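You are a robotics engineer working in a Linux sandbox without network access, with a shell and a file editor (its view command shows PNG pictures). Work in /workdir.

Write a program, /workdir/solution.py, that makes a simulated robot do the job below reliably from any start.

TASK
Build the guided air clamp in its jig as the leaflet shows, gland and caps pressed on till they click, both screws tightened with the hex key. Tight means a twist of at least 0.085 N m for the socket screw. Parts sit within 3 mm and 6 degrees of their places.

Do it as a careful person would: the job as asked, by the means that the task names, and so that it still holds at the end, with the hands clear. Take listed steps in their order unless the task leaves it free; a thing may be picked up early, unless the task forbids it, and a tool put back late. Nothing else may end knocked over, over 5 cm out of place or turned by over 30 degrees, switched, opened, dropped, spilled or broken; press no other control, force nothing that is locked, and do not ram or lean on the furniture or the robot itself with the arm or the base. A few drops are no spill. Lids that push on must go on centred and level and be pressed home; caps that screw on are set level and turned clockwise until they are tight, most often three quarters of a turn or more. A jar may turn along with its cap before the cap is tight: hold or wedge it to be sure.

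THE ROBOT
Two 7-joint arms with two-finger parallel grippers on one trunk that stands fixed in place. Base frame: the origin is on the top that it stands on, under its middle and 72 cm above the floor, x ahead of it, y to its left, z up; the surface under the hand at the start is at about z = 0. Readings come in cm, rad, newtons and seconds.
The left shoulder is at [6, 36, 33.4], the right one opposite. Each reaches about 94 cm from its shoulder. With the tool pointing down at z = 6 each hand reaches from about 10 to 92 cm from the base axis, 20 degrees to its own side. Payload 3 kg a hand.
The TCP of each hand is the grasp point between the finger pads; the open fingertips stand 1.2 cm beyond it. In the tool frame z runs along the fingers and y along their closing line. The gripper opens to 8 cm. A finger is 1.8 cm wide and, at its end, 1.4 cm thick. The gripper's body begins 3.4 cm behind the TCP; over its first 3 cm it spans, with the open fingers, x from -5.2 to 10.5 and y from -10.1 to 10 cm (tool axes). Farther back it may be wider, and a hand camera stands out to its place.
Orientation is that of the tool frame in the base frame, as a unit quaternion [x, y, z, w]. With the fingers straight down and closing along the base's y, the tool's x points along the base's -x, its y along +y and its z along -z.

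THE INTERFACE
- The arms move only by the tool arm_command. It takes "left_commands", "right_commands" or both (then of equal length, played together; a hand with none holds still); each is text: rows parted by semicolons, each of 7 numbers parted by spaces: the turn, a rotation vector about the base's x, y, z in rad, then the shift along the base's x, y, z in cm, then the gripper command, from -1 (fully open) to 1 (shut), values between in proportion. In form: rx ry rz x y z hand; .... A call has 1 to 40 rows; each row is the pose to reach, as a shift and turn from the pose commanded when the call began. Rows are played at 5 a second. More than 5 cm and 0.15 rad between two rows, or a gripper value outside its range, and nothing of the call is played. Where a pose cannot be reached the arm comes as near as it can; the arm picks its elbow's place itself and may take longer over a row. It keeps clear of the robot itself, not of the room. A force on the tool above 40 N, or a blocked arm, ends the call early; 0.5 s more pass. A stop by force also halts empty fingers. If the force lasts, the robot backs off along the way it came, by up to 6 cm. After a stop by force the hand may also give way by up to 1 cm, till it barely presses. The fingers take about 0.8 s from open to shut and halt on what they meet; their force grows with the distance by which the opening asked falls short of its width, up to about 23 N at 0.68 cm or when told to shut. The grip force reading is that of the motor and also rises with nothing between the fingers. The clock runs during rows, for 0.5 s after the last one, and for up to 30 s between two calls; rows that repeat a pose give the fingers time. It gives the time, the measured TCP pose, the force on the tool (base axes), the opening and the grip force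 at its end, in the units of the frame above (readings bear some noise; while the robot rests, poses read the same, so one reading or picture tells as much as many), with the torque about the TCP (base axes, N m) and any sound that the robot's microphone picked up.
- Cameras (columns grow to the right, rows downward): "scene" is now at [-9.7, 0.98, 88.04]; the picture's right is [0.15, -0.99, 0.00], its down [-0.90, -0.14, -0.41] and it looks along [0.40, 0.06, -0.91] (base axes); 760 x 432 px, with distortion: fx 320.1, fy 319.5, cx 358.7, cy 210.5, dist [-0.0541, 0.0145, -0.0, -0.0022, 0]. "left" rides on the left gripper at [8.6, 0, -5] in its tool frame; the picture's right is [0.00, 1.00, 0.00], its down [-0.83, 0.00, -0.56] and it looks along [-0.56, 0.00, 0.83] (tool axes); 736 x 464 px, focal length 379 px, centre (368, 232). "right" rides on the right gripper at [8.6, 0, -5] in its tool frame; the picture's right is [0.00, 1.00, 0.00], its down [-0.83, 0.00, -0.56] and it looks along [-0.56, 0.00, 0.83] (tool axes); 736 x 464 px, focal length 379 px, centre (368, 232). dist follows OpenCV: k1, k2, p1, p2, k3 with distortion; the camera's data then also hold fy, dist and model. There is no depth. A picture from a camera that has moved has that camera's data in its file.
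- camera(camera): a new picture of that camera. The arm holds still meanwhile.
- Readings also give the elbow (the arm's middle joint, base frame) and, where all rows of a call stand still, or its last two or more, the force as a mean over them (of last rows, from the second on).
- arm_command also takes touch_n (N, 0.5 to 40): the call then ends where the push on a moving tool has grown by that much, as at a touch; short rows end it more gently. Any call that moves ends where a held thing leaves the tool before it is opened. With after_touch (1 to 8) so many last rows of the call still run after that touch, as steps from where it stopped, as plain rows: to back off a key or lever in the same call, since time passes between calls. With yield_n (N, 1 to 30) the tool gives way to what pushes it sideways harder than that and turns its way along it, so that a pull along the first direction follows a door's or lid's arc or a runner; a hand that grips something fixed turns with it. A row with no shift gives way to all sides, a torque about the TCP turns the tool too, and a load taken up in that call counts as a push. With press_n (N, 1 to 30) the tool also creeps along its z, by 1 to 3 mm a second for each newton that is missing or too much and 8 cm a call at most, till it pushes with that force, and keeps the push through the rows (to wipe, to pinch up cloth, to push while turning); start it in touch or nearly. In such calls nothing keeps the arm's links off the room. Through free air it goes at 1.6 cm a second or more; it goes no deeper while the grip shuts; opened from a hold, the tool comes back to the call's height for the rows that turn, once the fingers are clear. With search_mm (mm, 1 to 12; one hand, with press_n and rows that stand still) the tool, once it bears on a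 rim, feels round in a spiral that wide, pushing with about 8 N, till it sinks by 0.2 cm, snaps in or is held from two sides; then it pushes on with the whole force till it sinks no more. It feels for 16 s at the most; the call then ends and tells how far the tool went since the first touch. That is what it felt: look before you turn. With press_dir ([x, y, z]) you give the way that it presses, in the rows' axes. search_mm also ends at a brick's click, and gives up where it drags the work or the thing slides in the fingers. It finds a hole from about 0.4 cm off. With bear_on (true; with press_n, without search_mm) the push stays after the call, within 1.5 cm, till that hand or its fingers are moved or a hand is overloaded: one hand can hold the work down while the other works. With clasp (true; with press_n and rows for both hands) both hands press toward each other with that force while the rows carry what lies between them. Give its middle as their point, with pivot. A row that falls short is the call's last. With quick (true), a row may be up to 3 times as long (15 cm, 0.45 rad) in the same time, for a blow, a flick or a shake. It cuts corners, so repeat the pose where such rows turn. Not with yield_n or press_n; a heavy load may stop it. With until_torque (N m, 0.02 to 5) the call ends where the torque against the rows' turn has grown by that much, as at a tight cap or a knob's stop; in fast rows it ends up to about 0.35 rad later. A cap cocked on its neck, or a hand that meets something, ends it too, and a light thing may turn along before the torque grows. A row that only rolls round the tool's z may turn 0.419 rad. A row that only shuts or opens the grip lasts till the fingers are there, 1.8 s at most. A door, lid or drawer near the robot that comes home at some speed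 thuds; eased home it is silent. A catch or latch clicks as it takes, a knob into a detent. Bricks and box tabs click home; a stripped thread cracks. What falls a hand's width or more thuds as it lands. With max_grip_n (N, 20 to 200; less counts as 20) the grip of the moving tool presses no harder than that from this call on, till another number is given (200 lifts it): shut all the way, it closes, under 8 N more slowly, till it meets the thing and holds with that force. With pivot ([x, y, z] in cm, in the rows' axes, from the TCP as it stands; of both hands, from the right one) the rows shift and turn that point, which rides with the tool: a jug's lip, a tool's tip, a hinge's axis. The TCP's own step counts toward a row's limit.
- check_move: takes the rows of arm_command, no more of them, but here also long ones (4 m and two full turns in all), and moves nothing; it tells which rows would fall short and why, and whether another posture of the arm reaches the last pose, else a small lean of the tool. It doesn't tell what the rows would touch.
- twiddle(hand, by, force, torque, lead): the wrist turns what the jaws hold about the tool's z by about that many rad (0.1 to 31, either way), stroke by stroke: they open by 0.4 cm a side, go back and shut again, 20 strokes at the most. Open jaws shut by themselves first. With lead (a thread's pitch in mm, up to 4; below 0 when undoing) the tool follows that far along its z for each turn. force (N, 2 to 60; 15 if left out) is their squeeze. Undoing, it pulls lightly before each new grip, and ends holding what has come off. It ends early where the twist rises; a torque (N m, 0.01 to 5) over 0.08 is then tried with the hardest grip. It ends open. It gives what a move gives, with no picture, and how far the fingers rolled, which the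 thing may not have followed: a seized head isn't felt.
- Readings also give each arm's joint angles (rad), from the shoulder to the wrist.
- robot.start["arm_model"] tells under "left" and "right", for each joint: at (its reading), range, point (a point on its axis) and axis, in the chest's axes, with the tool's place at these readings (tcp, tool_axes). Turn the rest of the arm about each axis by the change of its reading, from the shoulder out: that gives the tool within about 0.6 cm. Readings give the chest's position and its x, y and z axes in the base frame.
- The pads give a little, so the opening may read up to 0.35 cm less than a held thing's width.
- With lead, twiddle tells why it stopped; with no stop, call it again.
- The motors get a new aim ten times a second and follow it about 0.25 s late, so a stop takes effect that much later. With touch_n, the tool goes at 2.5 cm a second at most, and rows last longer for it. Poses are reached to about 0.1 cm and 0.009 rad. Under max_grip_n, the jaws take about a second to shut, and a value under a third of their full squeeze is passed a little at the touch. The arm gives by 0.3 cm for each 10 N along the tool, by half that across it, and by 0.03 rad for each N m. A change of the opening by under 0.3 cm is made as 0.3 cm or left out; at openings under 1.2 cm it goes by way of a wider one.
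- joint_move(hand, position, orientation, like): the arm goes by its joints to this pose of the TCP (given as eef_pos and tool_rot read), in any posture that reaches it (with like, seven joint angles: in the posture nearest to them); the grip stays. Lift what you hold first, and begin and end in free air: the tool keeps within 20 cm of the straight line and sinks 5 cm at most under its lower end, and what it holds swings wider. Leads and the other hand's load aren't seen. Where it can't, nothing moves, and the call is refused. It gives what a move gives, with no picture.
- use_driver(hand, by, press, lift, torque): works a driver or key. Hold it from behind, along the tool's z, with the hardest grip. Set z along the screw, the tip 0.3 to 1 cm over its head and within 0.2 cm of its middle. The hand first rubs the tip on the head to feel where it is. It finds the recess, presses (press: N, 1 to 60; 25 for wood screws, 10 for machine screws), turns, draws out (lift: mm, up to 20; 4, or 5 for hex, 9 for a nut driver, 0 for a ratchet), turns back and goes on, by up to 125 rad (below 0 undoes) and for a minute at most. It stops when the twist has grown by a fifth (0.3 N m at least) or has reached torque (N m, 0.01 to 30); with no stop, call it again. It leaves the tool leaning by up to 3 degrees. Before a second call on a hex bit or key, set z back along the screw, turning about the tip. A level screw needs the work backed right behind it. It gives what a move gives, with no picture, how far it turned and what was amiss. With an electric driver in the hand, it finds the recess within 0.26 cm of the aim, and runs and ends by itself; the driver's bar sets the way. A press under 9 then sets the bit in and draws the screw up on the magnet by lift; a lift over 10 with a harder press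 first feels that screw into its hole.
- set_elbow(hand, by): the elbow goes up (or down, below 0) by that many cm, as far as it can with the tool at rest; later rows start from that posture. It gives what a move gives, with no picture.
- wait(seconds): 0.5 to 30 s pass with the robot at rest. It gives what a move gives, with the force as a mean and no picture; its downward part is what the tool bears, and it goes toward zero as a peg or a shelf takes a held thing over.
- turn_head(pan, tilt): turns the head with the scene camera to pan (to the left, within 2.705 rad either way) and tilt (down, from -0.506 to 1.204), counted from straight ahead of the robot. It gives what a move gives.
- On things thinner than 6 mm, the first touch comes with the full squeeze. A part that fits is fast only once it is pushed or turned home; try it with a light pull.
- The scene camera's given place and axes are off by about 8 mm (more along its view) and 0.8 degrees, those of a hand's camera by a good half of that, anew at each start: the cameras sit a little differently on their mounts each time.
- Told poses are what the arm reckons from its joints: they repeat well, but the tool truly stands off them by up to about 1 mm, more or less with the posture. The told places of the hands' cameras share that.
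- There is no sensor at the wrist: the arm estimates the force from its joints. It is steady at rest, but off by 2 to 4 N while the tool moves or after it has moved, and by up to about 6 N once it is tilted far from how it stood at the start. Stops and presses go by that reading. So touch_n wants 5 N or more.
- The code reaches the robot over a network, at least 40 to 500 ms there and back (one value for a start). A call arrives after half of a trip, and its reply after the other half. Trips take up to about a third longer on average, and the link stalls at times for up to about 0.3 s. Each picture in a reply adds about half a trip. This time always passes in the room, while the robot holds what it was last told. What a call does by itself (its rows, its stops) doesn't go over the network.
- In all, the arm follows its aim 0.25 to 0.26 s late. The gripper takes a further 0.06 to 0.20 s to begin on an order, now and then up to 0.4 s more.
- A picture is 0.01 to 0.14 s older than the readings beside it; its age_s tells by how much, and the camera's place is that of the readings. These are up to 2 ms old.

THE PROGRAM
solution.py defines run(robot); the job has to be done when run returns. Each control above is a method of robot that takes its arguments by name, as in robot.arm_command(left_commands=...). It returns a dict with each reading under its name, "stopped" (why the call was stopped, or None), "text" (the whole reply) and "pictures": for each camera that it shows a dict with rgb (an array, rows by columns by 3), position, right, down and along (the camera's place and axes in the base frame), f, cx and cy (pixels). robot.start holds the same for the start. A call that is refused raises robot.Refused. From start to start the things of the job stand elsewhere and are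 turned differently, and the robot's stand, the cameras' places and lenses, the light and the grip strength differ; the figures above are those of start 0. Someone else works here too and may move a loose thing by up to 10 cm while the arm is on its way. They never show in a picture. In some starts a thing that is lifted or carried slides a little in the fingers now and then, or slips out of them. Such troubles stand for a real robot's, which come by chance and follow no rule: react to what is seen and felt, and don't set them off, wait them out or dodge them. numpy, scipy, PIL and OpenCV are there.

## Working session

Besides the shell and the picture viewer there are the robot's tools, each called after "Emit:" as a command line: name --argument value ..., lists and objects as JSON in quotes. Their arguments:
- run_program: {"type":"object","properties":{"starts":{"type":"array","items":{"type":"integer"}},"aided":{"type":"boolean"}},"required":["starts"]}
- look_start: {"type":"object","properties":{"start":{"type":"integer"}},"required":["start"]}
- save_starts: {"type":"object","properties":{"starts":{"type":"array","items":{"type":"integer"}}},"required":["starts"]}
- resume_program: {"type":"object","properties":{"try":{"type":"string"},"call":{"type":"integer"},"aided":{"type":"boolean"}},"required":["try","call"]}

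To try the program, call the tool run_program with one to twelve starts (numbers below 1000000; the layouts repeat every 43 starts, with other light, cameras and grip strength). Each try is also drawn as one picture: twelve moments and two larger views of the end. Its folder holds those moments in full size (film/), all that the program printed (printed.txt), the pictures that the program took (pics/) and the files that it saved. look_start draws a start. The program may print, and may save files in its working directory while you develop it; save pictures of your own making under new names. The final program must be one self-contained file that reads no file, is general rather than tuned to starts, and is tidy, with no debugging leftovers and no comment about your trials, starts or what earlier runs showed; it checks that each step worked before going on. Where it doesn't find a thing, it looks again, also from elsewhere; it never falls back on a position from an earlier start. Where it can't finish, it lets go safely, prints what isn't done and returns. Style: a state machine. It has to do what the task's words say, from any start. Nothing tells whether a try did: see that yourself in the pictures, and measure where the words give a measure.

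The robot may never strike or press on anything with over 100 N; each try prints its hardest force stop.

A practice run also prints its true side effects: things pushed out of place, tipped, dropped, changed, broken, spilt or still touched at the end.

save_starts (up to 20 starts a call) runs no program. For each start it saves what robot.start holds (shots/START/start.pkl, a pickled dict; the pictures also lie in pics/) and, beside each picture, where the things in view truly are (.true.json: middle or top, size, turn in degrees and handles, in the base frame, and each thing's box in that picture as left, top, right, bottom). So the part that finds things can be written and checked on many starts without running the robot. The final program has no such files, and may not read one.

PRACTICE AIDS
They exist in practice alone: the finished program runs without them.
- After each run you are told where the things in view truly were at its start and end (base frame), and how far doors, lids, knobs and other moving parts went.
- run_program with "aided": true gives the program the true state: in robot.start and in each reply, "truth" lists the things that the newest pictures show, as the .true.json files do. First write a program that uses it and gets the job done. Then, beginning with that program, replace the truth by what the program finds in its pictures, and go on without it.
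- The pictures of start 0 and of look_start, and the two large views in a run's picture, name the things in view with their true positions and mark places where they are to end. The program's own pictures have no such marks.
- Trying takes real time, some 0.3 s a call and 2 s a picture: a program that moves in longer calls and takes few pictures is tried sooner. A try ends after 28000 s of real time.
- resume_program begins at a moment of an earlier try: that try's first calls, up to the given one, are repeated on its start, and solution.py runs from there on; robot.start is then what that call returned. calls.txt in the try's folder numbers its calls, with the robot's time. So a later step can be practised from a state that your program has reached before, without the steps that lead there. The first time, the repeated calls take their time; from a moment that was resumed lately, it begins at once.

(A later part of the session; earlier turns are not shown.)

Emit:
run_program --starts '[40,42,64,69,98,146,106,87,89,91,93,95]' --aided true

```text
start 40: the program ran to its end; ended at 1309 s after 639 calls; force stops 0; side effects: none; picture: runs/063_start40/film.png
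truly, at the start (base frame, cm): cylinder body middle [29.3, 28.1, 3.0], turned -129.0 degrees; piston middle [27.2, 39.5, 5.2], turned -67.0 degrees; bumper ring middle [26.8, 12.0, 0.5], turned -54.0 degrees; guide bush middle [39.2, 48.8, 1.3], turned 176.0 degrees; guide rod middle [44.0, 40.5, 5.6], turned -90.0 degrees; guide bush middle [48.7, 8.9, 1.3], turned 167.0 degrees; guide rod middle [44.0, 34.5, 5.6], turned -90.0 degrees; push plate middle [29.4, -11.6, 0.6], turned -169.0 degrees; seal plate middle [10.4, 0.9, 0.4], turned -55.0 degrees; port block middle [28.2, -24.2, 1.5], turned 65.0 degrees; rod gland middle [38.4, 38.6, 0.9], turned -84.0 degrees; lock cap middle [41.0, -5.8, 0.8], turned -79.0 degrees; lock cap middle [34.8, -22.7, 0.8], turned 59.0 degrees; lock cap middle [39.1, 4.1, 0.8], turned 175.0 degrees; tee handle hex key middle [44.0, -12.0, 7.5], turned -90.0 degrees; leaflet middle [67.5, 17.8, 13.3], turned -88.0 degrees
truly, at the end (base frame, cm): cylinder body middle [33.7, 15.0, 3.8], turned -91.0 degrees; guide bush middle [35.1, 18.0, 6.5], turned -168.0 degrees; guide bush middle [34.9, 12.0, 6.5], turned 179.0 degrees; guide rod middle [35.0, 12.0, 6.8], turned -104.0 degrees; push plate middle [35.0, 15.0, 10.4], turned -92.0 degrees; seal plate middle [31.7, 15.0, 3.3], turned -91.0 degrees; port block middle [31.7, 15.0, 5.2], turned -91.0 degrees; rod gland middle [35.0, 15.0, 6.9], turned -114.0 degrees; lock cap middle [35.0, 12.0, 11.8], turned -48.0 degrees; lock cap middle [35.1, 18.0, 11.8], turned 147.0 degrees; lock cap middle [35.0, 15.0, 11.8], turned 158.0 degrees; socket screw middle [31.7, 12.0, 4.2], turned 135.0 degrees; socket screw middle [31.7, 18.0, 4.2], turned -76.0 degrees; tee handle hex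 key middle [44.0, -11.8, 7.5], turned -91.0 degrees; leaflet middle [67.5, 17.8, 13.3], turned -88.0 degrees
The clamp is built, both screws are tight and the key is back in its holder.

start 42: the program ran to its end; ended at 1632 s after 695 calls; force stops 0; side effects: none; picture: runs/063_start42/film.png
truly, at the start (base frame, cm): cylinder body middle [23.6, 7.9, 3.0], turned 123.0 degrees; piston middle [25.0, 28.5, 5.2], turned -130.0 degrees; bumper ring middle [53.1, 25.1, 0.5], turned 173.0 degrees; guide bush middle [38.9, 25.6, 1.3], turned 30.0 degrees; guide rod middle [44.0, 30.5, 5.6], turned -90.0 degrees; guide bush middle [45.2, 3.3, 1.3], turned -74.0 degrees; guide rod middle [44.0, 24.5, 5.6], turned -90.0 degrees; push plate middle [34.1, -20.8, 0.6], turned 3.0 degrees; seal plate middle [14.4, -5.4, 0.4], turned 171.0 degrees; port block middle [33.4, -10.5, 1.5], turned 112.0 degrees; rod gland middle [38.3, 38.3, 0.9], turned -90.0 degrees; lock cap middle [29.4, -28.7, 0.8], turned -139.0 degrees; lock cap middle [34.1, 24.2, 0.8], turned -9.0 degrees; lock cap middle [11.9, -16.9, 0.8], turned -157.0 degrees; leaflet middle [59.8, -2.9, 13.3], turned -95.0 degrees; tee handle hex key middle [44.0, -22.0, 7.5], turned -90.0 degrees
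truly, at the end (base frame, cm): cylinder body middle [33.7, 5.0, 3.8], turned -91.0 degrees; push plate middle [34.9, 5.0, 10.4], turned 89.0 degrees; seal plate middle [31.7, 5.0, 3.3], turned -90.0 degrees; port block middle [31.7, 5.0, 5.2], turned 89.0 degrees; rod gland middle [35.0, 5.0, 6.9], turned -105.0 degrees; lock cap middle [34.9, 1.9, 11.8], turned -108.0 degrees; lock cap middle [35.0, 5.0, 11.8], turned -56.0 degrees; lock cap middle [35.1, 8.0, 11.8], turned 129.0 degrees; tee handle hex key middle [43.9, -22.1, 7.5], turned -90.0 degrees; leaflet middle [59.8, -2.9, 13.3], turned -95.0 degrees
The clamp is built, both screws are tight and the key is back in its holder.

start 64: the program ran to its end; ended at 1253 s after 581 calls; force stops 0; side effects: none; picture: runs/063_start64/film.png
truly, at the start (base frame, cm): cylinder body middle [16.4, 10.9, 3.0], turned -18.0 degrees; piston middle [36.7, 29.5, 5.2], turned -51.0 degrees; bumper ring middle [31.4, 23.4, 0.5], turned 86.0 degrees; guide bush middle [35.0, 40.1, 1.3], turned -165.0 degrees; guide rod middle [44.0, 35.5, 5.6], turned -90.0 degrees; guide bush middle [40.0, -3.1, 1.3], turned -97.0 degrees; guide rod middle [44.0, 29.5, 5.6], turned -90.0 degrees; push plate middle [23.2, -13.0, 0.6], turned -23.0 degrees; seal plate middle [33.5, -1.2, 0.4], turned 77.0 degrees; port block middle [27.9, -32.5, 1.5], turned 91.0 degrees; rod gland middle [34.3, 46.1, 0.9], turned 36.0 degrees; lock cap middle [47.9, 5.2, 0.8], turned 172.0 degrees; lock cap middle [8.7, -18.2, 0.8], turned 129.0 degrees; lock cap middle [28.0, -1.5, 0.8], turned -136.0 degrees; socket screw middle [41.0, 20.8, 1.9], turned 37.0 degrees; socket screw middle [52.9, -0.6, 1.9], turned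 -46.0 degrees
truly, at the end (base frame, cm): cylinder body middle [33.7, 10.0, 3.8], turned -91.0 degrees; guide bush middle [35.1, 13.0, 6.5], turned 77.0 degrees; guide bush middle [35.0, 7.0, 6.5], turned 165.0 degrees; guide rod middle [35.0, 7.0, 6.8], turned -91.0 degrees; push plate middle [35.0, 10.0, 10.4], turned -90.0 degrees; seal plate middle [31.6, 10.0, 3.3], turned 90.0 degrees; port block middle [31.7, 10.0, 5.2], turned -91.0 degrees; rod gland middle [35.0, 10.0, 6.9], turned 52.0 degrees; lock cap middle [35.0, 7.0, 11.8], turned 153.0 degrees; lock cap middle [35.0, 13.0, 11.8], turned 42.0 degrees; lock cap middle [35.0, 10.0, 11.8], turned -137.0 degrees; socket screw middle [31.7, 7.0, 4.5], turned -119.0 degrees; tee handle hex key middle [44.0, -16.8, 7.5], turned -90.0 degrees; leaflet middle [66.9, 10.3, 13.3], turned -87.0 degrees
The clamp is built, both screws are tight and the key is back in its holder.

start 69: the program ran to its end; ended at 1600 s after 696 calls; force stops 0; side effects: none; picture: runs/063_start69/film.png
truly, at the start (base frame, cm): cylinder body middle [33.9, 44.9, 3.0], turned -177.0 degrees; piston middle [21.5, 26.1, 5.2], turned -108.0 degrees; bumper ring middle [36.6, 23.6, 0.5], turned 157.0 degrees; guide bush middle [32.3, 2.7, 2.1], turned 143.0 degrees; guide rod middle [44.0, 25.5, 5.6], turned -90.0 degrees; guide bush middle [32.6, 35.7, 1.3], turned 52.0 degrees; guide rod middle [44.0, 19.5, 5.6], turned -90.0 degrees; push plate middle [25.3, 5.6, 0.6], turned 80.0 degrees; seal plate middle [49.4, -15.2, 0.4], turned 107.0 degrees; port block middle [22.0, -23.1, 1.5], turned 37.0 degrees; rod gland middle [43.4, -2.2, 0.9], turned -139.0 degrees; lock cap middle [18.8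, -2.5, 0.8], turned -91.0 degrees; lock cap middle [29.0, -13.9, 0.8], turned -77.0 degrees; lock cap middle [21.0, -34.3, 0.8], turned -86.0 degrees; tee handle hex key middle [44.0, -27.0, 7.5], turned -90.0 degrees; leaflet middle [65.3, 8.3, 13.3], turned -94.0 degrees
truly, at the end (base frame, cm): cylinder body middle [33.7, 0.0, 3.8], turned -91.0 degrees; guide bush middle [35.0, -3.0, 6.5], turned 149.0 degrees; push plate middle [35.0, 0.0, 10.4], turned 90.0 degrees; seal plate middle [31.7, 0.0, 3.3], turned 89.0 degrees; port block middle [31.7, 0.0, 5.2], turned -91.0 degrees; rod gland middle [35.0, 0.0, 6.9], turned -111.0 degrees; lock cap middle [35.0, -3.0, 11.8], turned -105.0 degrees; lock cap middle [35.0, 0.0, 11.8], turned -46.0 degrees; lock cap middle [35.0, 3.0, 11.8], turned 20.0 degrees; tee handle hex key middle [44.0, -27.0, 7.5], turned -72.0 degrees
The clamp is built, both screws are tight and the key is back in its holder.

start 98: the program ran to its end; ended at 1545 s after 623 calls; force stops 0; side effects: none; picture: runs/063_start98/film.png
truly, at the start (base frame, cm): cylinder body middle [21.4, 12.4, 3.0], turned 164.0 degrees; piston middle [15.0, 22.9, 5.2], turned -109.0 degrees; bumper ring middle [22.5, 30.4, 0.5], turned 31.0 degrees; guide bush middle [28.2, 30.8, 1.3], turned 178.0 degrees; guide rod middle [44.0, 25.5, 5.6], turned -90.0 degrees; guide bush middle [33.0, -12.8, 1.3], turned 129.0 degrees; guide rod middle [44.0, 19.5, 5.6], turned -90.0 degrees; push plate middle [18.4, 2.9, 0.6], turned 11.0 degrees; seal plate middle [23.4, -38.5, 0.4], turned -70.0 degrees; port block middle [20.8, -19.2, 1.5], turned 20.0 degrees; rod gland middle [28.6, 21.3, 0.9], turned 147.0 degrees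; lock cap middle [36.2, 20.6, 0.8], turned -68.0 degrees; lock cap middle [24.0, -29.6, 0.8], turned 33.0 degrees; lock cap middle [40.7, -1.7, 0.8], turned -130.0 degrees; socket screw middle [39.0, 9.9, 1.9], turned -65.0 degrees; tee handle hex key middle [44.0, -27.0, 7.5], turned -90.0 degrees
truly, at the end (base frame, cm): cylinder body middle [33.7, 0.0, 3.8], turned -91.0 degrees; guide bush middle [35.1, 3.0, 6.5], turned -114.0 degrees; guide bush middle [35.0, -3.0, 6.5], turned 148.0 degrees; push plate middle [35.0, 0.0, 10.4], turned 88.0 degrees; seal plate middle [31.7, 0.0, 3.3], turned 89.0 degrees; port block middle [31.7, 0.0, 5.2], turned 89.0 degrees; rod gland middle [35.0, 0.0, 6.9], turned 159.0 degrees; lock cap middle [35.0, 0.0, 11.8], turned -111.0 degrees; lock cap middle [35.0, -3.0, 11.8], turned 77.0 degrees; lock cap middle [35.1, 3.0, 11.8], turned -66.0 degrees; tee handle hex key middle [44.0, -27.1, 7.5], turned -89.0 degrees
The clamp is built, both screws are tight and the key is back in its holder.

start 146: the program ran to its end; ended at 1492 s after 700 calls; force stops 0; side effects: none; picture: runs/063_start146/film.png
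truly, at the start (base frame, cm): cylinder body middle [26.5, 42.5, 3.0], turned 120.0 degrees; piston middle [30.6, 22.0, 5.2], turned -91.0 degrees; bumper ring middle [25.9, 16.5, 0.5], turned 105.0 degrees; guide bush middle [42.0, -13.2, 1.3], turned 15.0 degrees; guide rod middle [34.0, 30.5, 5.6], turned -90.0 degrees; guide bush middle [41.1, 12.1, 1.3], turned -1.0 degrees; guide rod middle [34.0, 24.5, 5.6], turned -90.0 degrees; push plate middle [22.1, -31.4, 0.6], turned -48.0 degrees; seal plate middle [18.2, -15.7, 0.4], turned -147.0 degrees; port block middle [8.5, -3.0, 1.5], turned -111.0 degrees; lock cap middle [17.5, 11.0, 0.8], turned 69.0 degrees; lock cap middle [43.1, 4.4, 0.8], turned 116.0 degrees; lock cap middle [10.9, 7.7, 0.8], turned 106.0 degrees; socket screw middle [28.0, -8.3, 1.9], turned 110.0 degrees; leaflet middle [56.7, 10.1, 13.3], turned -92.0 degrees; tee handle hex key middle [34.0, -22.0, 7.5], turned -90.0 degrees
truly, at the end (base frame, cm): cylinder body middle [23.7, 5.0, 3.8], turned -91.0 degrees; push plate middle [25.0, 5.0, 10.4], turned 89.0 degrees; seal plate middle [21.6, 5.1, 3.3], turned 89.0 degrees; port block middle [21.7, 5.1, 5.2], turned 88.0 degrees; rod gland middle [25.0, 5.0, 6.9], turned -115.0 degrees; lock cap middle [25.1, 8.0, 11.8], turned 156.0 degrees; lock cap middle [25.0, 5.0, 11.8], turned 96.0 degrees; lock cap middle [25.0, 2.0, 11.8], turned 166.0 degrees; tee handle hex key middle [34.0, -22.2, 7.5], turned -90.0 degrees
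The clamp is built, both screws are tight and the key is back in its holder.

start 106: the program ran to its end; ended at 1362 s after 655 calls; force stops 0; side effects: none; picture: runs/063_start106/film.png
truly, at the start (base frame, cm): cylinder body middle [33.8, 44.9, 3.0], turned 49.0 degrees; piston middle [33.4, 33.0, 5.2], turned -90.0 degrees; bumper ring middle [24.7, 22.1, 0.5], turned -98.0 degrees; guide bush middle [36.3, 15.9, 1.3], turned 40.0 degrees; guide rod middle [44.0, 30.5, 5.6], turned -90.0 degrees; guide bush middle [33.1, 5.4, 2.1], turned -141.0 degrees; guide rod middle [44.0, 24.5, 5.6], turned -90.0 degrees; push plate middle [35.4, -11.4, 0.6], turned 73.0 degrees; seal plate middle [19.1, -22.5, 0.4], turned -106.0 degrees; port block middle [26.7, -11.8, 1.5], turned 138.0 degrees; rod gland middle [26.6, 11.5, 0.9], turned 37.0 degrees; lock cap middle [40.9, 5.1, 0.8], turned -127.0 degrees; lock cap middle [37.4, -27.2, 0.8], turned 100.0 degrees; lock cap middle [19.4, 1.8, 0.8], turned -52.0 degrees; socket screw middle [28.8, -17.6, 1.9], turned -47.0 degrees; socket screw middle [43.5, -15.7, 1.9], turned 78.0 degrees
truly, at the end (base frame, cm): cylinder body middle [33.7, 5.0, 3.8], turned -91.0 degrees; guide bush middle [35.1, 7.9, 6.5], turned 112.0 degrees; guide bush middle [34.9, 2.0, 6.5], turned -148.0 degrees; push plate middle [34.9, 5.0, 10.4], turned 88.0 degrees; seal plate middle [31.7, 5.1, 3.3], turned 88.0 degrees; port block middle [31.7, 5.1, 5.2], turned -92.0 degrees; rod gland middle [35.0, 5.0, 6.9], turned 5.0 degrees; lock cap middle [35.0, 5.0, 11.8], turned -10.0 degrees; lock cap middle [35.1, 7.9, 11.8], turned 174.0 degrees; lock cap middle [34.9, 1.9, 11.8], turned -53.0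 degrees; tee handle hex key middle [44.0, -22.0, 7.5], turned -91.0 degrees; leaflet middle [59.7, -2.2, 13.3], turned -91.0 degrees
The clamp is built, both screws are tight and the key is back in its holder.

start 87: the program ran to its end; ended at 1273 s after 614 calls; force stops 0; side effects: none; picture: runs/063_start87/film.png
truly, at the start (base frame, cm): cylinder body middle [46.3, -2.7, 3.0], turned 21.0 degrees; piston middle [20.0, 19.3, 5.2], turned -90.0 degrees; bumper ring middle [21.8, 3.6, 0.5], turned 123.0 degrees; guide bush middle [31.7, -10.3, 1.3], turned 44.0 degrees; guide rod middle [44.0, 25.5, 5.6], turned -90.0 degrees; guide bush middle [22.5, 24.3, 1.3], turned 51.0 degrees; guide rod middle [44.0, 19.5, 5.6], turned -90.0 degrees; push plate middle [33.2, -22.1, 0.6], turned 154.0 degrees; seal plate middle [22.8, -20.4, 0.4], turned -8.0 degrees; port block middle [12.7, -1.8, 1.5], turned 1.0 degrees; rod gland middle [35.4, 21.0, 0.9], turned -52.0 degrees; lock cap middle [28.4, 19.9, 0.8], turned 30.0 degrees; lock cap middle [52.2, 6.9, 0.8], turned -94.0 degrees; lock cap middle [29.1, -15.5, 0.8], turned 87.0 degrees; socket screw middle [30.3, -33.4, 1.9], turned 77.0 degrees; tee handle hex key middle [44.0, -27.0, 7.5], turned -90.0 degrees
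truly, at the end (base frame, cm): cylinder body middle [33.7, 0.0, 3.8], turned -91.0 degrees; guide bush middle [35.0, -3.0, 6.5], turned 67.0 degrees; guide bush middle [35.1, 3.0, 6.5], turned 112.0 degrees; push plate middle [35.0, 0.0, 10.4], turned -91.0 degrees; seal plate middle [31.7, 0.0, 3.3], turned -90.0 degrees; port block middle [31.8, 0.0, 5.2], turned 89.0 degrees; rod gland middle [35.0, 0.0, 6.9], turned -83.0 degrees; lock cap middle [35.0, -3.1, 11.8], turned -15.0 degrees; lock cap middle [35.1, 2.9, 11.8], turned -152.0 degrees; lock cap middle [35.0, 0.0, 11.8], turned 117.0 degrees; tee handle hex key middle [44.0, -27.2, 7.5], turned -90.0 degrees; leaflet middle [65.8, 3.4, 13.3], turned -93.0 degrees
The clamp is built, both screws are tight and the key is back in its holder.

start 89: the program ran to its end; ended at 1931 s after 809 calls; force stops 5, the hardest at 40 N; side effects: none; picture: runs/063_start89/film.png
truly, at the start (base frame, cm): cylinder body middle [25.2, 27.3, 3.0], turned 74.0 degrees; piston middle [22.5, 35.6, 5.2], turned -83.0 degrees; bumper ring middle [24.8, 13.1, 0.5], turned 130.0 degrees; guide bush middle [31.4, -2.2, 1.3], turned -174.0 degrees; guide rod middle [44.0, 35.5, 5.6], turned -90.0 degrees; guide bush middle [24.8, -10.8, 1.3], turned -71.0 degrees; guide rod middle [44.0, 29.5, 5.6], turned -90.0 degrees; push plate middle [20.1, -17.6, 0.6], turned -37.0 degrees; seal plate middle [35.7, -16.0, 0.4], turned 89.0 degrees; port block middle [27.7, -30.2, 1.5], turned -85.0 degrees; rod gland middle [37.0, 38.4, 0.9], turned 90.0 degrees; lock cap middle [25.7, 7.2, 0.8], turned -84.0 degrees; lock cap middle [39.7, -24.2, 0.8], turned -76.0 degrees; lock cap middle [48.4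, -9.2, 0.8], turned -153.0 degrees; tee handle hex key middle [44.0, -17.0, 7.5], turned -90.0 degrees; leaflet middle [62.4, 1.5, 13.3], turned -91.0 degrees
truly, at the end (base frame, cm): cylinder body middle [33.7, 10.0, 3.8], turned -91.0 degrees; push plate middle [35.0, 10.0, 10.4], turned -91.0 degrees; seal plate middle [31.7, 10.0, 3.3], turned 90.0 degrees; port block middle [31.7, 10.1, 5.2], turned 90.0 degrees; rod gland middle [35.0, 10.0, 6.9], turned -143.0 degrees; lock cap middle [35.0, 10.0, 11.8], turned -115.0 degrees; lock cap middle [35.0, 7.0, 11.8], turned -17.0 degrees; lock cap middle [35.1, 12.9, 11.8], turned -63.0 degrees; socket screw middle [31.7, 13.0, 4.2], turned 97.0 degrees; socket screw middle [31.7, 7.0, 4.2], turned 107.0 degrees; tee handle hex key middle [44.0, -16.8, 7.5], turned -90.0 degrees; leaflet middle [62.4, 1.5, 13.3], turned -91.0 degrees
The body slipped out of the fingers.
The gland slipped out of the fingers.
Trouble: the gland does not go in.
The clamp is built, both screws are tight and the key is back in its holder.

start 91: the program ran to its end; ended at 1358 s after 555 calls; force stops 0; side effects: none; picture: runs/063_start91/film.png
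truly, at the start (base frame, cm): cylinder body middle [51.8, 31.8, 3.0], turned -113.0 degrees; piston middle [26.6, 20.3, 5.2], turned -92.0 degrees; bumper ring middle [30.0, 33.7, 0.5], turned -153.0 degrees; guide bush middle [23.1, 7.6, 1.3], turned -37.0 degrees; guide rod middle [44.0, 25.5, 5.6], turned -90.0 degrees; guide bush middle [43.1, -0.6, 1.3], turned -19.0 degrees; guide rod middle [44.0, 19.5, 5.6], turned -90.0 degrees; push plate middle [33.4, -12.8, 0.6], turned 126.0 degrees; seal plate middle [37.5, -42.2, 0.4], turned 78.0 degrees; port block middle [51.2, -5.6, 1.5], turned 107.0 degrees; rod gland middle [33.0, 17.3, 0.9], turned -13.0 degrees; lock cap middle [20.0, -17.3, 0.8], turned -22.0 degrees; lock cap middle [31.0, -28.6, 0.8], turned 17.0 degrees; lock cap middle [28.4, -20.3, 0.8], turned -85.0 degrees; tee handle hex key middle [44.0, -27.0, 7.5], turned -90.0 degrees; leaflet middle [66.8, -11.2, 13.3], turned -86.0 degrees
truly, at the end (base frame, cm): cylinder body middle [33.7, 0.0, 3.8], turned -91.0 degrees; guide bush middle [35.0, -3.1, 6.5], turned -68.0 degrees; push plate middle [34.9, 0.0, 10.4], turned 91.0 degrees; seal plate middle [31.6, 0.0, 3.3], turned -91.0 degrees; port block middle [31.7, 0.0, 5.2], turned 90.0 degrees; rod gland middle [35.0, 0.0, 6.9], turned -55.0 degrees; lock cap middle [35.0, 0.0, 11.8], turned 27.0 degrees; lock cap middle [35.0, 2.9, 11.8], turned 89.0 degrees; lock cap middle [35.0, -3.1, 11.8], turned -55.0 degrees; tee handle hex key middle [44.0, -27.2, 7.5], turned -89.0 degrees; leaflet middle [66.8, -11.2, 13.3], turned -86.0 degrees
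The clamp is built, both screws are tight and the key is back in its holder.

start 93: the program ran to its end; ended at 1921 s after 917 calls; force stops 0; side effects: none; picture: runs/063_start93/film.png
truly, at the start (base frame, cm): cylinder body middle [36.2, 21.1, 3.0], turned -75.0 degrees; piston middle [26.8, 28.5, 5.2], turned -105.0 degrees; bumper ring middle [27.5, 33.8, 0.5], turned 118.0 degrees; guide bush middle [16.1, 17.9, 1.3], turned -136.0 degrees; guide rod middle [44.0, 25.5, 5.6], turned -90.0 degrees; guide bush middle [50.5, 10.2, 1.3], turned -106.0 degrees; guide rod middle [44.0, 19.5, 5.6], turned -90.0 degrees; push plate middle [21.6, 2.3, 0.6], turned -26.0 degrees; seal plate middle [30.1, -10.5, 0.4], turned 157.0 degrees; port block middle [39.1, -41.9, 1.5], turned -32.0 degrees; rod gland middle [28.5, 23.6, 0.9], turned -172.0 degrees; lock cap middle [41.3, 6.7, 0.8], turned 46.0 degrees; lock cap middle [41.1, 0.5, 0.8], turned 33.0 degrees; lock cap middle [48.9, -19.6, 0.8], turned -57.0 degrees; socket screw middle [40.1, -20.0, 1.9], turned 72.0 degrees; socket screw middle [14.0, -20.0, 1.9], turned 144.0 degrees
truly, at the end (base frame, cm): cylinder body middle [33.7, 0.0, 3.8], turned -91.0 degrees; guide bush middle [35.1, 3.0, 6.5], turned -42.0 degrees; guide bush middle [34.9, -3.0, 6.5], turned -68.0 degrees; push plate middle [35.0, 0.0, 10.4], turned -91.0 degrees; seal plate middle [31.6, 0.0, 3.3], turned 89.0 degrees; port block middle [31.8, 0.0, 5.2], turned -91.0 degrees; rod gland middle [35.0, 0.0, 6.9], turned -143.0 degrees; lock cap middle [35.0, 0.0, 11.8], turned 1.0 degrees; lock cap middle [35.1, 3.0, 11.8], turned -29.0 degrees; lock cap middle [35.0, -3.0, 11.8], turned -12.0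 degrees; tee handle hex key middle [44.0, -27.0, 7.5], turned 70.0 degrees; leaflet middle [68.0, -5.5, 13.3], turned -92.0 degrees
The plate slipped out of the fingers.
The key slipped out of the fingers.
The clamp is built, both screws are tight and the key is back in its holder.

start 95: the program ran to its end; ended at 1236 s after 620 calls; force stops 0; side effects: none; picture: runs/063_start95/film.png
truly, at the start (base frame, cm): cylinder body middle [17.9, 21.8, 3.0], turned -61.0 degrees; piston middle [22.2, 33.2, 5.2], turned -67.0 degrees; bumper ring middle [32.4, 23.1, 0.5], turned 151.0 degrees; guide bush middle [43.2, 44.7, 1.3], turned 113.0 degrees; guide rod middle [44.0, 35.5, 5.6], turned -90.0 degrees; guide bush middle [53.8, 41.8, 1.3], turned 155.0 degrees; guide rod middle [44.0, 29.5, 5.6], turned -90.0 degrees; push plate middle [30.9, -33.4, 0.6], turned 121.0 degrees; seal plate middle [49.4, -0.9, 0.4], turned 98.0 degrees; port block middle [15.7, 1.0, 1.5], turned 138.0 degrees; rod gland middle [36.0, 48.7, 0.9], turned 114.0 degrees; lock cap middle [26.9, 19.2, 0.8], turned -166.0 degrees; lock cap middle [27.1, -13.5, 0.8], turned 178.0 degrees; lock cap middle [27.8, -18.4, 0.8], turned -14.0 degrees; socket screw middle [45.2, 20.2, 2.0], turned 112.0 degrees; leaflet middle [64.3, 10.5, 13.3], turned -95.0 degrees
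truly, at the end (base frame, cm): cylinder body middle [33.7, 10.0, 3.8], turned -91.0 degrees; guide bush middle [35.1, 13.0, 6.5], turned 143.0 degrees; guide bush middle [35.0, 7.0, 6.5], turned 52.0 degrees; guide rod middle [35.0, 7.0, 6.8], turned -90.0 degrees; push plate middle [35.0, 10.0, 10.4], turned -91.0 degrees; seal plate middle [31.7, 10.0, 3.3], turned 89.0 degrees; port block middle [31.7, 10.0, 5.2], turned -91.0 degrees; rod gland middle [35.0, 10.0, 6.9], turned 143.0 degrees; lock cap middle [35.0, 10.0, 11.8], turned 178.0 degrees; lock cap middle [35.0, 7.0, 11.8], turned -135.0 degrees; lock cap middle [35.1, 13.0, 11.8], turned 60.0 degrees; socket screw middle [31.7, 7.0, 4.2], turned 165.0 degrees; tee handle hex key middle [44.0, -16.9, 7.5], turned -89.0 degrees; leaflet middle [64.3, 10.5, 13.3], turned -95.0 degrees
The clamp is built, both screws are tight and the key is back in its holder.
```

```bash
cd /workdir && cat kk.sh; grep -n "aim_key" -A200 runs/063_start64/log.txt | grep -v "inspect\|measure_work\|sight" | cut -c1-190 | head -110
```

```text
for d in runs/$1_*; do echo == $d; grep "PRINT\|SEEK\|PLAN\|height\|SEAT\|END\|passed\|sight\|measure" $d/log.txt | cut -c1-150 | awk '/height/{printf " h%s",$2; next} {print}'; done
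315:aim_key call 461 t=983 
316-      roll -1.57 T -0.01
319-stroke call 466 t=992 
320-      roll 4.47 T 0.11
321-      [10 touch_=5] z=19.93 err [-0.04  0.03  1.31] f [-0.3, 0.3, 0.0] w 1.96 stopped in row 5 (right hand): the force on the tool changed  
322-      [24 press_=6 until_=0.4] z=19.68 err [ 0.05  0.01 -0.25] f [-1.2, -0.9, 6.3] w 1.97   T 0.14
323-      roll -5.24 T 0.14
324-      roll 0.14 T 0.08
325-      depth 5.51
326-stroke call 472 t=1007 
327-      roll 5.11 T -0.01
328-      [9 touch_=5] z=19.94 err [-0.04  0.02  1.32] f [0.0, -0.3, 1.7] w 1.96 stopped in row 4 (right hand): the force on the tool changed  
329-      [24 press_=6 until_=0.4] z=19.61 err [-0.04  0.02 -0.33] f [0.8, -2.1, 4.1] w 1.97   T 0.02
330-      roll -5.24 T 0.02
331-      roll 0.14 T 0.05
332-      depth 5.44
333-stroke call 478 t=1024 
334-      roll 5.10 T 0.07
335-      [9 touch_=5] z=19.90 err [0.01 0.05 1.28] f [0.9, -0.3, 1.1] w 1.96 stopped in row 4 (right hand): the force on the tool changed  
336-      [24 press_=6 until_=0.4] z=19.53 err [ 0.04  0.01 -0.37] f [-1.0, -1.3, 6.2] w 1.97   T -0.03
337-      roll -5.24 T -0.03
338-      roll 0.14 T -0.02
339-      depth 5.36
340-stroke call 484 t=1040 
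341-      roll 5.10 T 0.1
342-      [9 touch_=5] z=19.83 err [ 0.02 -0.01  1.21] f [-0.1, 0.0, 1.5] w 1.96 stopped in row 4 (right hand): the force on the tool changed  
343-      [24 press_=6 until_=0.4] z=19.48 err [-0.03 -0.04 -0.35] f [-1.3, -1.6, 6.2] w 1.97   T 0.15
344-      roll -5.24 T 0.15
345-      roll 0.14 T 0.13
346-      depth 5.31
347-stroke call 490 t=1055 
348-      roll 5.10 T -0.12
349-      [9 touch_=5] z=19.78 err [ 0.03 -0.    1.16] f [-0.5, -1.6, 0.0] w 1.96 stopped in row 5 (right hand): the force on the tool changed  
350-      [24 press_=6 until_=0.4] z=19.40 err [-0.04  0.23 -0.38] f [-1.5, 1.0, 1.3] w 1.97 stopped in row 16 (right hand): the torque grew by the amoun  T 0.27
351-      roll -5.24 T 0.27
352-      roll -0.03 T 0.29
353-      roll 0.14 T 0.22
354-      depth 5.23
355-next_with_key call 497 t=1072 
356:aim_key call 498 t=1073 
357-      roll -1.20 T 0.09
360-stroke call 503 t=1080 
361-      roll 4.59 T -0.09
362-      [11 touch_=5] z=20.00 err [-0.08  0.06  1.37] f [1.0, -0.3, 0.4] w 1.96 stopped in row 6 (right hand): the force on the tool changed  
363-      [24 press_=6 until_=0.4] z=19.67 err [ 0.1  -0.03 -0.33] f [-0.7, -1.4, 6.1] w 1.97   T 0.02
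364-      roll -5.24 T 0.02
365-      roll 0.14 T 0.01
366-      depth 5.49
367-stroke call 509 t=1095 
368-      roll 5.08 T 0.17
369-      [9 touch_=5] z=19.92 err [-0.04  0.03  1.29] f [-0.2, 0.3, 2.5] w 1.96 stopped in row 4 (right hand): the force on the tool changed  
370-      [24 press_=6 until_=0.4] z=19.60 err [ 0.03  0.01 -0.32] f [-0.1, -2.7, 4.8] w 1.97   T 0.26
371-      roll -5.24 T 0.26
372-      roll 0.14 T 0.15
373-      depth 5.42
374-stroke call 515 t=1109 
375-      roll 5.10 T -0.08
376-      [9 touch_=5] z=19.85 err [0.01 0.04 1.22] f [-0.6, 1.2, 0.4] w 1.96 stopped in row 5 (right hand): the force on the tool changed  
377-      [24 press_=6 until_=0.4] z=19.52 err [-0.01  0.04 -0.33] f [-1.6, -0.6, 4.7] w 1.97   T 0.0
378-      roll -5.24 T 0.0
379-      roll 0.14 T 0.06
380-      depth 5.34
381-stroke call 521 t=1124 
382-      roll 5.10 T 0.11
383-      [9 touch_=5] z=19.77 err [-0.07  0.03  1.14] f [-0.2, -0.8, 1.2] w 1.96 stopped in row 6 (right hand): the force on the tool changed  
384-      [24 press_=6 until_=0.4] z=19.44 err [ 0.07  0.06 -0.33] f [-1.6, -0.4, 6.7] w 1.97   T 0.03
385-      roll -5.24 T 0.03
386-      roll 0.14 T 0.18
387-      depth 5.26
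388-stroke call 527 t=1139 
389-      roll 5.08 T 0.14
390-      [10 touch_=5] z=19.70 err [ 0.04 -0.02  1.07] f [-0.2, 0.0, 0.7] w 1.96 stopped in row 6 (right hand): the force on the tool changed  
391-      [24 press_=6 until_=0.4] z=19.38 err [ 0.03  0.07 -0.32] f [-3.9, -0.7, 5.5] w 1.97   T 0.03
392-      roll -5.24 T 0.03
393-      roll 0.14 T 0.07
394-      depth 5.20
395-stroke call 533 t=1155 
396-      roll 5.10 T 0.19
397-      [9 touch_=5] z=19.63 err [0.02 0.02 1.  ] f [-1.0, -0.6, 2.0] w 1.96 stopped in row 6 (right hand): the force on the tool changed  
398-      [24 press_=6 until_=0.4] z=19.30 err [ 0.01 -0.   -0.33] f [-0.5, 0.5, 5.2] w 1.97   T -0.05
399-      roll -5.24 T -0.05
400-      roll 0.14 T 0.0
401-      depth 5.12
402-stroke call 539 t=1170 
403-      roll 5.10 T -0.02
404-      [9 touch_=5] z=19.54 err [0.03 0.06 0.91] f [-1.8, 0.0, 1.4] w 1.96 stopped in row 7 (right hand): the force on the tool changed  
405-      [24 press_=6 until_=0.4] z=19.22 err [ 0.04 -0.02 -0.32] f [-0.7, 0.0, 6.6] w 1.97   T 0.11
406-      roll -5.24 T 0.11
407-      roll 0.14 T 0.19
408-      depth 5.04
409-stroke call 545 t=1186 
410-      roll 5.10 T 0.15
411-      [9 touch_=5] z=19.47 err [0.03 0.07 0.84] f [0.4, -0.4, 0.3] w 1.96 stopped in row 8 (right hand): the force on the tool changed  
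412-      [24 press_=6 until_=0.4] z=19.14 err [ 0.06  0.01 -0.33] f [-0.4, -2.7, 7.5] w 1.97   T 0.05
413-      roll -5.24 T 0.05
414-      roll 0.14 T 0.02
415-      depth 4.96
416-stroke call 551 t=1201 
417-      roll 5.08 T 0.08
418-      [9 touch_=5] z=19.52 err [-0.06  0.09  0.89] f [-1.1, -0.2, 0.4] w 1.96 stopped in row 7 (right hand): the force on the tool changed  
419-      [24 press_=6 until_=0.4] z=19.07 err [ 0.11 -0.01 -0.45] f [0.0, -2.9, 6.6] w 1.97   T 0.17
420-      roll -5.24 T 0.17
421-      roll 0.14 T 0.08
422-      depth 4.89
423-stroke call 557 t=1217 
424-      roll 5.09 T 0.07
425-      [10 touch_=5] z=19.33 err [0.03 0.   0.7 ] f [0.4, -0.7, 1.8] w 1.96 stopped in row 9 (right hand): the force on the tool changed  
426-      [24 press_=6 until_=0.4] z=19.27 err [-0.15  0.02 -0.06] f [-0.1, -0.8, 2.4] w 1.97 stopped in row 3 (right hand): the torque grew by the amount  T 0.19
427-      roll -5.24 T 0.19
428-      roll -0.03 T 0.37
```

```bash
cd /workdir && python summ.py 063 | grep -v "REFUSED\|SEAT screw\|search err\|height " | cut -c1-170
```

```text
== 063_start106
    SEEK bush [33.94 5.08 1.15] -> (array([33. , 5.46, 2.03]), 'tilt', 0, 'TRUE [33.1, 5.4, 2.1] tilt 0 yaw -141.0') v23: 
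   c58 body: PLAN cap left aside [20. 8. 0.] c0.9 tilt 20 from [40.84 5.15 0.78] grip [-0. -0. 1.62] w 
   c77 body: PLAN bush left aside [20. -4. 0.] c0.2 tilt 30 from [33. 5.46 2.03] grip [ 0. -0. 3.21] w 
   c162 gland: press_with_fingertips call 180 t=409
   c468 key: depths 5.44 5.39 5.34 5.23 5.17 5.10 5.05 4.98 T0.04 T0.33 4.94
       depths 5.44 5.36 5.28 5.21 5.16 5.07 5.00 4.94 4.88 T-0.07 T-0.06 T0.1 T-0.04 T0.17 T0.61 4.94
   DONE: 
   c655 : END 1362.2
== 063_start146
   c51 body: inspect v22 [ 0.1 0.02 -0.08] [-0.4 -6.6 -0.1] 0.91/196 alt
   c99 ring: PLAN ring right aside [22. 20. 0.] c0.6 tilt 0 from [25.91 16.56 0.48] grip [-0. 0. 1.48] 
   c140 gland: PLAN gland left aside [16. 64. 0.] c14.0! tilt 60 from [ 7.32 46.69 0.9 ] grip [0.7 0. 2.6
   c162 gland: press_with_fingertips call 181 t=408
   c306 cap: sight v65 [ 0.34 0.1 -0. ] [ 0. -0. -0.] 0.01/88 alt
       SEEK cap [43.19 4.4 0.74] -> (array([34.68, 3.12, 0.75]), 'tilt', 0, 'TRUE [34.6, 3.1, 0.8] tilt 0 yaw 112.0') v69
   c422 block: PLAN block left aside [ 18. -12. 0.] c1.6 tilt 40 from [ 8.51 -2.98 1.48] grip [ 0. -0.35 
       sight v87 [-0.01 -0.04 -0. ] [0. 0. 0.6] 0.25/190
       SEEK block [ 8.51 -2.98 1.48] -> (array([ 8.52, -2.97, 1.47]), 'tilt', 0, 'TRUE [8.5, -3.0, 1.5] tilt 0 yaw -111.0') v91
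   c437 block: PLAN block left aside [ 18. -12. 0.] c1.6 tilt 40 from [ 8.52 -2.97 1.47] grip [ 0. -0.35 
       sight v93 [-0.01 -0.04 -0. ] [ 0. -0. 0.6] 0.30/193
   c532 key: depths 5.39 5.33 5.25 5.31 5.14 5.03 5.00 4.93 4.83 5.19 T-0.07 T0.14 T0.48 4.93
       depths 5.36 5.30 5.22 5.14 5.06 4.99 4.90 4.84 T0.24 4.78
   DONE: 
   c700 : END 1492.2
== 063_start40
   c95 ring: PLAN ring right aside [26. 2. 0.] c0.6 tilt 0 from [26.82 11.87 0.48] grip [-0. 0. 1.48] w
   c114 ring: sight v34 [0. 0. 0.] [ 0. -0. 0.] 0.00/84
       SEEK ring [25.91 1.98 0.48] -> (array([16.37, -0.61, 0.46]), 'tilt', 0, 'TRUE [16.3, -0.6, 0.5] tilt 0 yaw -54.0') v38
   c367 seal: PLAN seal left aside [22. 0. 0.] c4.4 tilt 45 from [10.51 0.82 0.35] grip [2.91 0. 1.58] w
   c459 screw: sight v97 [-0.19 0. -0. ] [-0. -0. -0.] 0.48/94
   c479 key: depths 5.51 5.44 5.36 5.63 5.33 5.46
       depths 5.43 4.98 T0.03 T0.4 4.94
       depths 5.58 5.50 5.42 5.32 5.24 5.16 5.08 5.00 4.98 T0.01 T0.32 T0.54 4.98
   DONE: 
   c639 : END 1308.5
== 063_start42
   c172 bush: sight v42 [-0.17 -0.13 0. ] [ 0. -0. 0.] 0.11/101 alt
       SEEK bush [45.23 3.19 1.26] -> (array([42.31, 3.01, 0.98]), 'tilt', 79, 'TRUE [42.3, 3.1, 0.9] tilt 79 yaw -90.0') v46
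   c187 bush: SEEK bush [42.31 3.01 0.98] -> None v58
       SEEK bush [42.31 3.01 0.98] -> (array([42.3 , 3. , 0.97]), 'tilt', 80, 'TRUE [42.3, 3.1, 0.9] tilt 79 yaw -90.0') v62
   c219 bush: PLAN bush right aside [20.94 3.39 0.73] c7.8 tilt 5 from [42.3 3. 0.97] grip [1.28 0. 0.32
   c407 seal: PLAN seal left aside [20. -8. 0.] c0.3 tilt 40 from [14.35 -5.44 0.38] grip [0. 0. 1.6] w 
   c426 seal: measure_work v102 [0.07 0.02 0.08] [ 0. -0.2 -0.9] 0.54/166
   c523 key: depths 5.44 5.37 5.30 5.23 5.16 5.10 5.03 4.95 4.89 5.24 T0.22 T0.23 T0.31 T0.59 4.90
       depths 5.29 5.24 5.15 5.08 5.02 4.97 4.87 4.82 T0.15 T0.13 T0.18 T0.63 4.75
   DONE: 
   c695 : END 1631.5
== 063_start64
   c243 plate: inspect v55 [-0.11 -0.04 0.37] [0. 0.1 0. ] 1.00/104
   c337 seal: PLAN seal left aside [30. -6. 0.] c0.2 tilt 35 from [33.46 -1.2 0.28] grip [ 0. -0. 1.6] w
   c356 seal: measure_work v76 [-0.02 -0.08 -0.13] [-0.1 0. 0.2] 0.50/148 alt
   c407 screw: sight v82 [-0.03 -0.02 -0. ] [ 0. 0. -0.] 0.45/85
   c450 key: depths 5.51 5.44 5.36 5.31 T0.29 5.23
       depths 5.49 5.42 5.34 5.26 5.20 5.12 5.04 4.96 4.89 T0.37 5.09
   DONE: 
   c577 : END 1253.2
== 063_start69
    SEEK bush [33.95 0.09 1.14] -> (array([32.21, 2.75, 2.04]), 'tilt', 0, 'TRUE [32.3, 2.7, 2.1] tilt 0 yaw 143.0') v23: 
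   c57 body: PLAN bush left aside [22. -8. 0.] c0.2 tilt 30 from [32.21 2.75 2.04] grip [ 0. -0. 3.21] 
       sight v25 [-0.99 0.16 -0. ] [-0. -0. -0.] 0.22/92 alt
       SEEK bush [32.21 2.75 2.04] -> (array([34.05, -2.6 , 1.98]), 'tilt', 0, 'TRUE [34.1, -2.7, 2.1] tilt 0 yaw 142.0') v29
   c74 body: PLAN bush left aside [22. -8. 0.] c0.2 tilt 30 from [34.05 -2.6 1.98] grip [ 0. -0. 3.21] 
   c273 plate: PLAN plate right aside [20. 8. 0.] c5.4 tilt 10 from [25.32 5.66 0.54] grip [4.3 0. 1.49] 
   c394 seal: measure_work v89 [ 0.01 0.03 -0. ] [ 0.1 -0.1 -1.1] 0.35/162 alt
   c421 block: PLAN block left aside [ 20. -12. 0.] c0.1 tilt 25 from [ 21.97 -22.98 1.5 ] grip [0. 0. 1.
   c460 screw: sight v99 [ 0.01 0.02 -0. ] [0. 0. 0.] 0.52/85
   c509 key: sight v108 [-0.28 0.12 0. ] [ 0. 0. 16.] 0.45/62 alt
       SEEK key [ 43.88 -26.87 7.42] -> (array([ 43.78, -27.14, 7.44]), 'tilt', 0, '') v112
   c530 key: depths 5.38 5.31 5.25 5.51 5.07 4.99 4.94 4.85 T0.18 T0.11 T0.14 T0.12 T0.19 T0.14 T0.12 T0.17 4.80 T-0.19 T-0.15 T0.07 T0.32 4.82
       depths 5.42 5.29 5.25 5.18 5.09 5.03 4.94 4.86 T0.09 T0.22 4.83
   DONE: 
   c693 : END 1599.4
== 063_start87
   c321 seal: measure_work v72 [ 0.09 0.04 -0.02] [ 0.1 0. -0.6] 0.45/83 alt
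       SEAT seal None v72
   c345 block: PLAN block left aside [ 20. -10. 0.] c1.0 tilt -30 from [12.78 -1.89 1.44] grip [-0. -0. 1
   c442 key: depths 5.51 5.41 5.34 5.25 5.16 5.11 5.01 4.94 T0.09 T0.55 4.91
       depths 5.52 5.66 5.73 5.64
       depths 5.61 5.30 5.47 5.42 5.20 4.76 T0.21 T0.2 T0.16 T0.51 4.99
   DONE: 
   c614 : END 1272.4
== 063_start89
   c52 body: PRINT The body slipped out of the fingers.
       SEEK body [25.08 27.32 3. ] -> (array([25.05, 27.12, 3.01]), 'tilt', 0, 'TRUE [25.1, 27.2, 3.0] tilt 0 yaw 74.0') v26
   c151 gland: PRINT The gland slipped out of the fingers.
       SEEK gland [37.06 38.39 0.9 ] -> (array([37.57, 33.55, 1.64]), 'tilt', 89, 'TRUE [37.6, 33.6, 1.5] tilt 90 yaw -167.0') v44
   c176 gland: PLAN gland left aside [36.45 46.78 1.65] c3.3 tilt 35 from [37.57 33.55 1.64] grip [ 0.61 
       PRINT Trouble: the gland does not go in.
       put_back call 236 t=710
       inspect v54 [0.05 0.01 0.05] [-0. -2.1 -0. ] 0.54/80
       sight v55 [ 0.2 -0.23 -0. ] [ 0.2 -0.1 0. ] 0.10/101
       SEEK gland [35.91 46.12 1.65] -> (array([36.94, 48.1 , 0.91]), 'tilt', 0, 'TRUE [37.0, 48.0, 0.9] tilt 0 yaw -142.0') v59
       press_with_fingertips call 282 t=806
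   c383 plate: inspect v82 [-0.14 0.01 0.35] [ 0. 0.1 -0.2] 1.00/112
   c462 cap: PLAN cap right aside [ 30. -10. 0.] c5.7 tilt 5 from [48.36 -9.14 0.75] grip [-0.7 -0. 1.7
   c510 seal: measure_work v103 [0.15 0.02 0.01] [-0.1 -0.2 0.5] 0.51/318 alt
   c558 screw: sight v109 [-0.07 -0.05 -0. ] [ 0. -0. -0.] 0.51/80
   c598 key: depths 5.37 5.29 5.22 5.16 5.07 5.02 4.93 4.87 4.80 T0.36 4.80
       depths 5.34 5.48 5.56 5.14 5.06 4.98 4.91 4.82 4.77 T-0.07 T0.01 T0.32 4.74
   DONE: 
   c799 : END 1931.3
== 063_start91
   c307 seal: measure_work v72 [-0.03 -0.01 -0.02] [ 0.1 -0.1 -0.2] 0.40/171
   c358 screw: sight v78 [-0.01 -0.02 0. ] [0. 0. 0.] 0.51/80 alt
   c404 key: depths 5.54 5.48 5.42 5.36 5.27 5.23 5.15 5.09 T0.13 T0.14 T0.34 T0.45 5.04
       depths 5.48 5.40 5.34 5.25 5.19 5.08 5.05 4.97 T0.05 T0.16 T0.3 T0.37 4.90
   DONE: 
   c555 : END 1357.3
== 063_start93
   c50 body: PLAN body left aside [38. 38. 0.] c4.7 tilt 60 from [36.21 20.96 3.01] grip [3.23 1.3 5.08
   c225 rod: sight v54 [-0.21 0.06 0. ] [-0. 0. -0.] 0.50/111 alt
   c246 plate: PRINT The plate slipped out of the fingers.
       SEEK plate [21.54 2.3 0.6 ] -> (array([21.53, 1.77, 0.59]), 'tilt', 0, 'TRUE [21.5, 1.8, 0.6] tilt 0 yaw -28.0') v62
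   c336 cap: measure_work v77 [-0.01 -0.04 0.06] [-0. -0.2 0.4] 0.52/413
   c383 block: inspect v85 [0.1 0.01 0.09] [-0.1 -4. 0. ] 0.90/145
   c459 key: depths 5.55 5.47 5.40 5.66 5.58 5.50
       depths 5.50 5.07 5.36 5.41 5.35
       depths T0.16 T0.16 T0.18 T0.61 4.99
       PRINT The key slipped out of the fingers.
       SEEK key [24.67 2.87 7.03] -> (array([34.19, 10.82, 1.01]), 'tilt', 90, '') v104
   c579 key: measure_work v107 [0. 0. 0.] [0. 0. 0.] 0.00/0
       measure_work v108 [0. 0. 0.] [0. 0. 0.] 0.00/0
       SEAT key None v108
       SEAT key None v109
       SEEK key [ 44.05 -27.1 7.44] -> (array([ 38.81, -25.52, 7.18]), 'tilt', 180, '') v113
   c639 key: PLAN key left aside [ 28. -25.02 1. ] c10.5 tilt 55 from [ 38.81 -25.52 7.18] grip [-0. 1.
       SEAT key None v121
       SEAT key None v122
       SEEK key [ 44.05 -27.1 7.44] -> (array([ 58.98, -33.95, 0.99]), 'tilt', 90, '') v126
   c721 key: PLAN key right aside [ 57.51 -54.08 1. ] c9.2 tilt 40 from [ 58.98 -33.95 0.99] grip [0. 1
       sight v130 [-0.07 0.08 0. ] [ 0. 0. -0.7] 0.52/73
   c745 key: measure_work v133 [0. 0. 0.] [0. 0. 0.] 0.00/0
   c769 key: depths 5.44 5.48 5.66 5.45
       depths 5.55 5.48 5.06 5.32 4.95 4.91 4.64 5.24 5.23 5.22
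       depths 5.36 T0.15 T0.26 T0.23 T0.35 T0.67 4.98
   DONE: 
   c917 : END 1921.0
== 063_start95
    SEEK screw [34.06 9.9 1.12] -> (array([45.34, 20.05, 2.06]), 'tilt', 36, 'TRUE [45.2, 20.2, 2.0] tilt 37 yaw 112.0') v23: 
   c152 bush: sight v41 [-0.01 -0. -0. ] [-0. -0. -0.] 0.00/97
       SEEK bush [53.89 41.84 1.24] -> (array([48.46, 40.94, 1.23]), 'tilt', 0, 'TRUE [48.4, 41.0, 1.3] tilt 0 yaw 154.0') v45
   c461 key: depths 5.55 5.80 5.36 5.26 5.22 5.11 5.03 4.93 T-0.12 T0.0 T0.08 T0.01 T0.21 T0.46 4.92
       depths 5.53 5.45 5.35 5.25 5.19 5.09 5.03 4.94 T0.02 T-0.05 T0.12 T0.35 4.89
   DONE: 
   c620 : END 1236.3
== 063_start98
   c381 screw: sight v78 [-0.03 -0.08 -0. ] [ 0. -0. -0.] 0.45/82
   c416 screw: sight v84 [-0.03 -0.05 0. ] [-0. 0. -0.] 0.52/84
   c443 key: depths 5.54 5.47 5.38 5.33 5.27 5.21 5.13 5.07 5.25 T0.07 T0.04 T0.04 T0.09 T0.43 T0.46 T0.51 T0.45 5.07
       depths 5.51 5.44 5.33 5.29 5.22 5.26 5.16 5.00 4.92 T0.08 T0.11 T0.14 T0.14 T0.29 T0.68 5.01
   DONE: 
   c617 : END 1544.5
```

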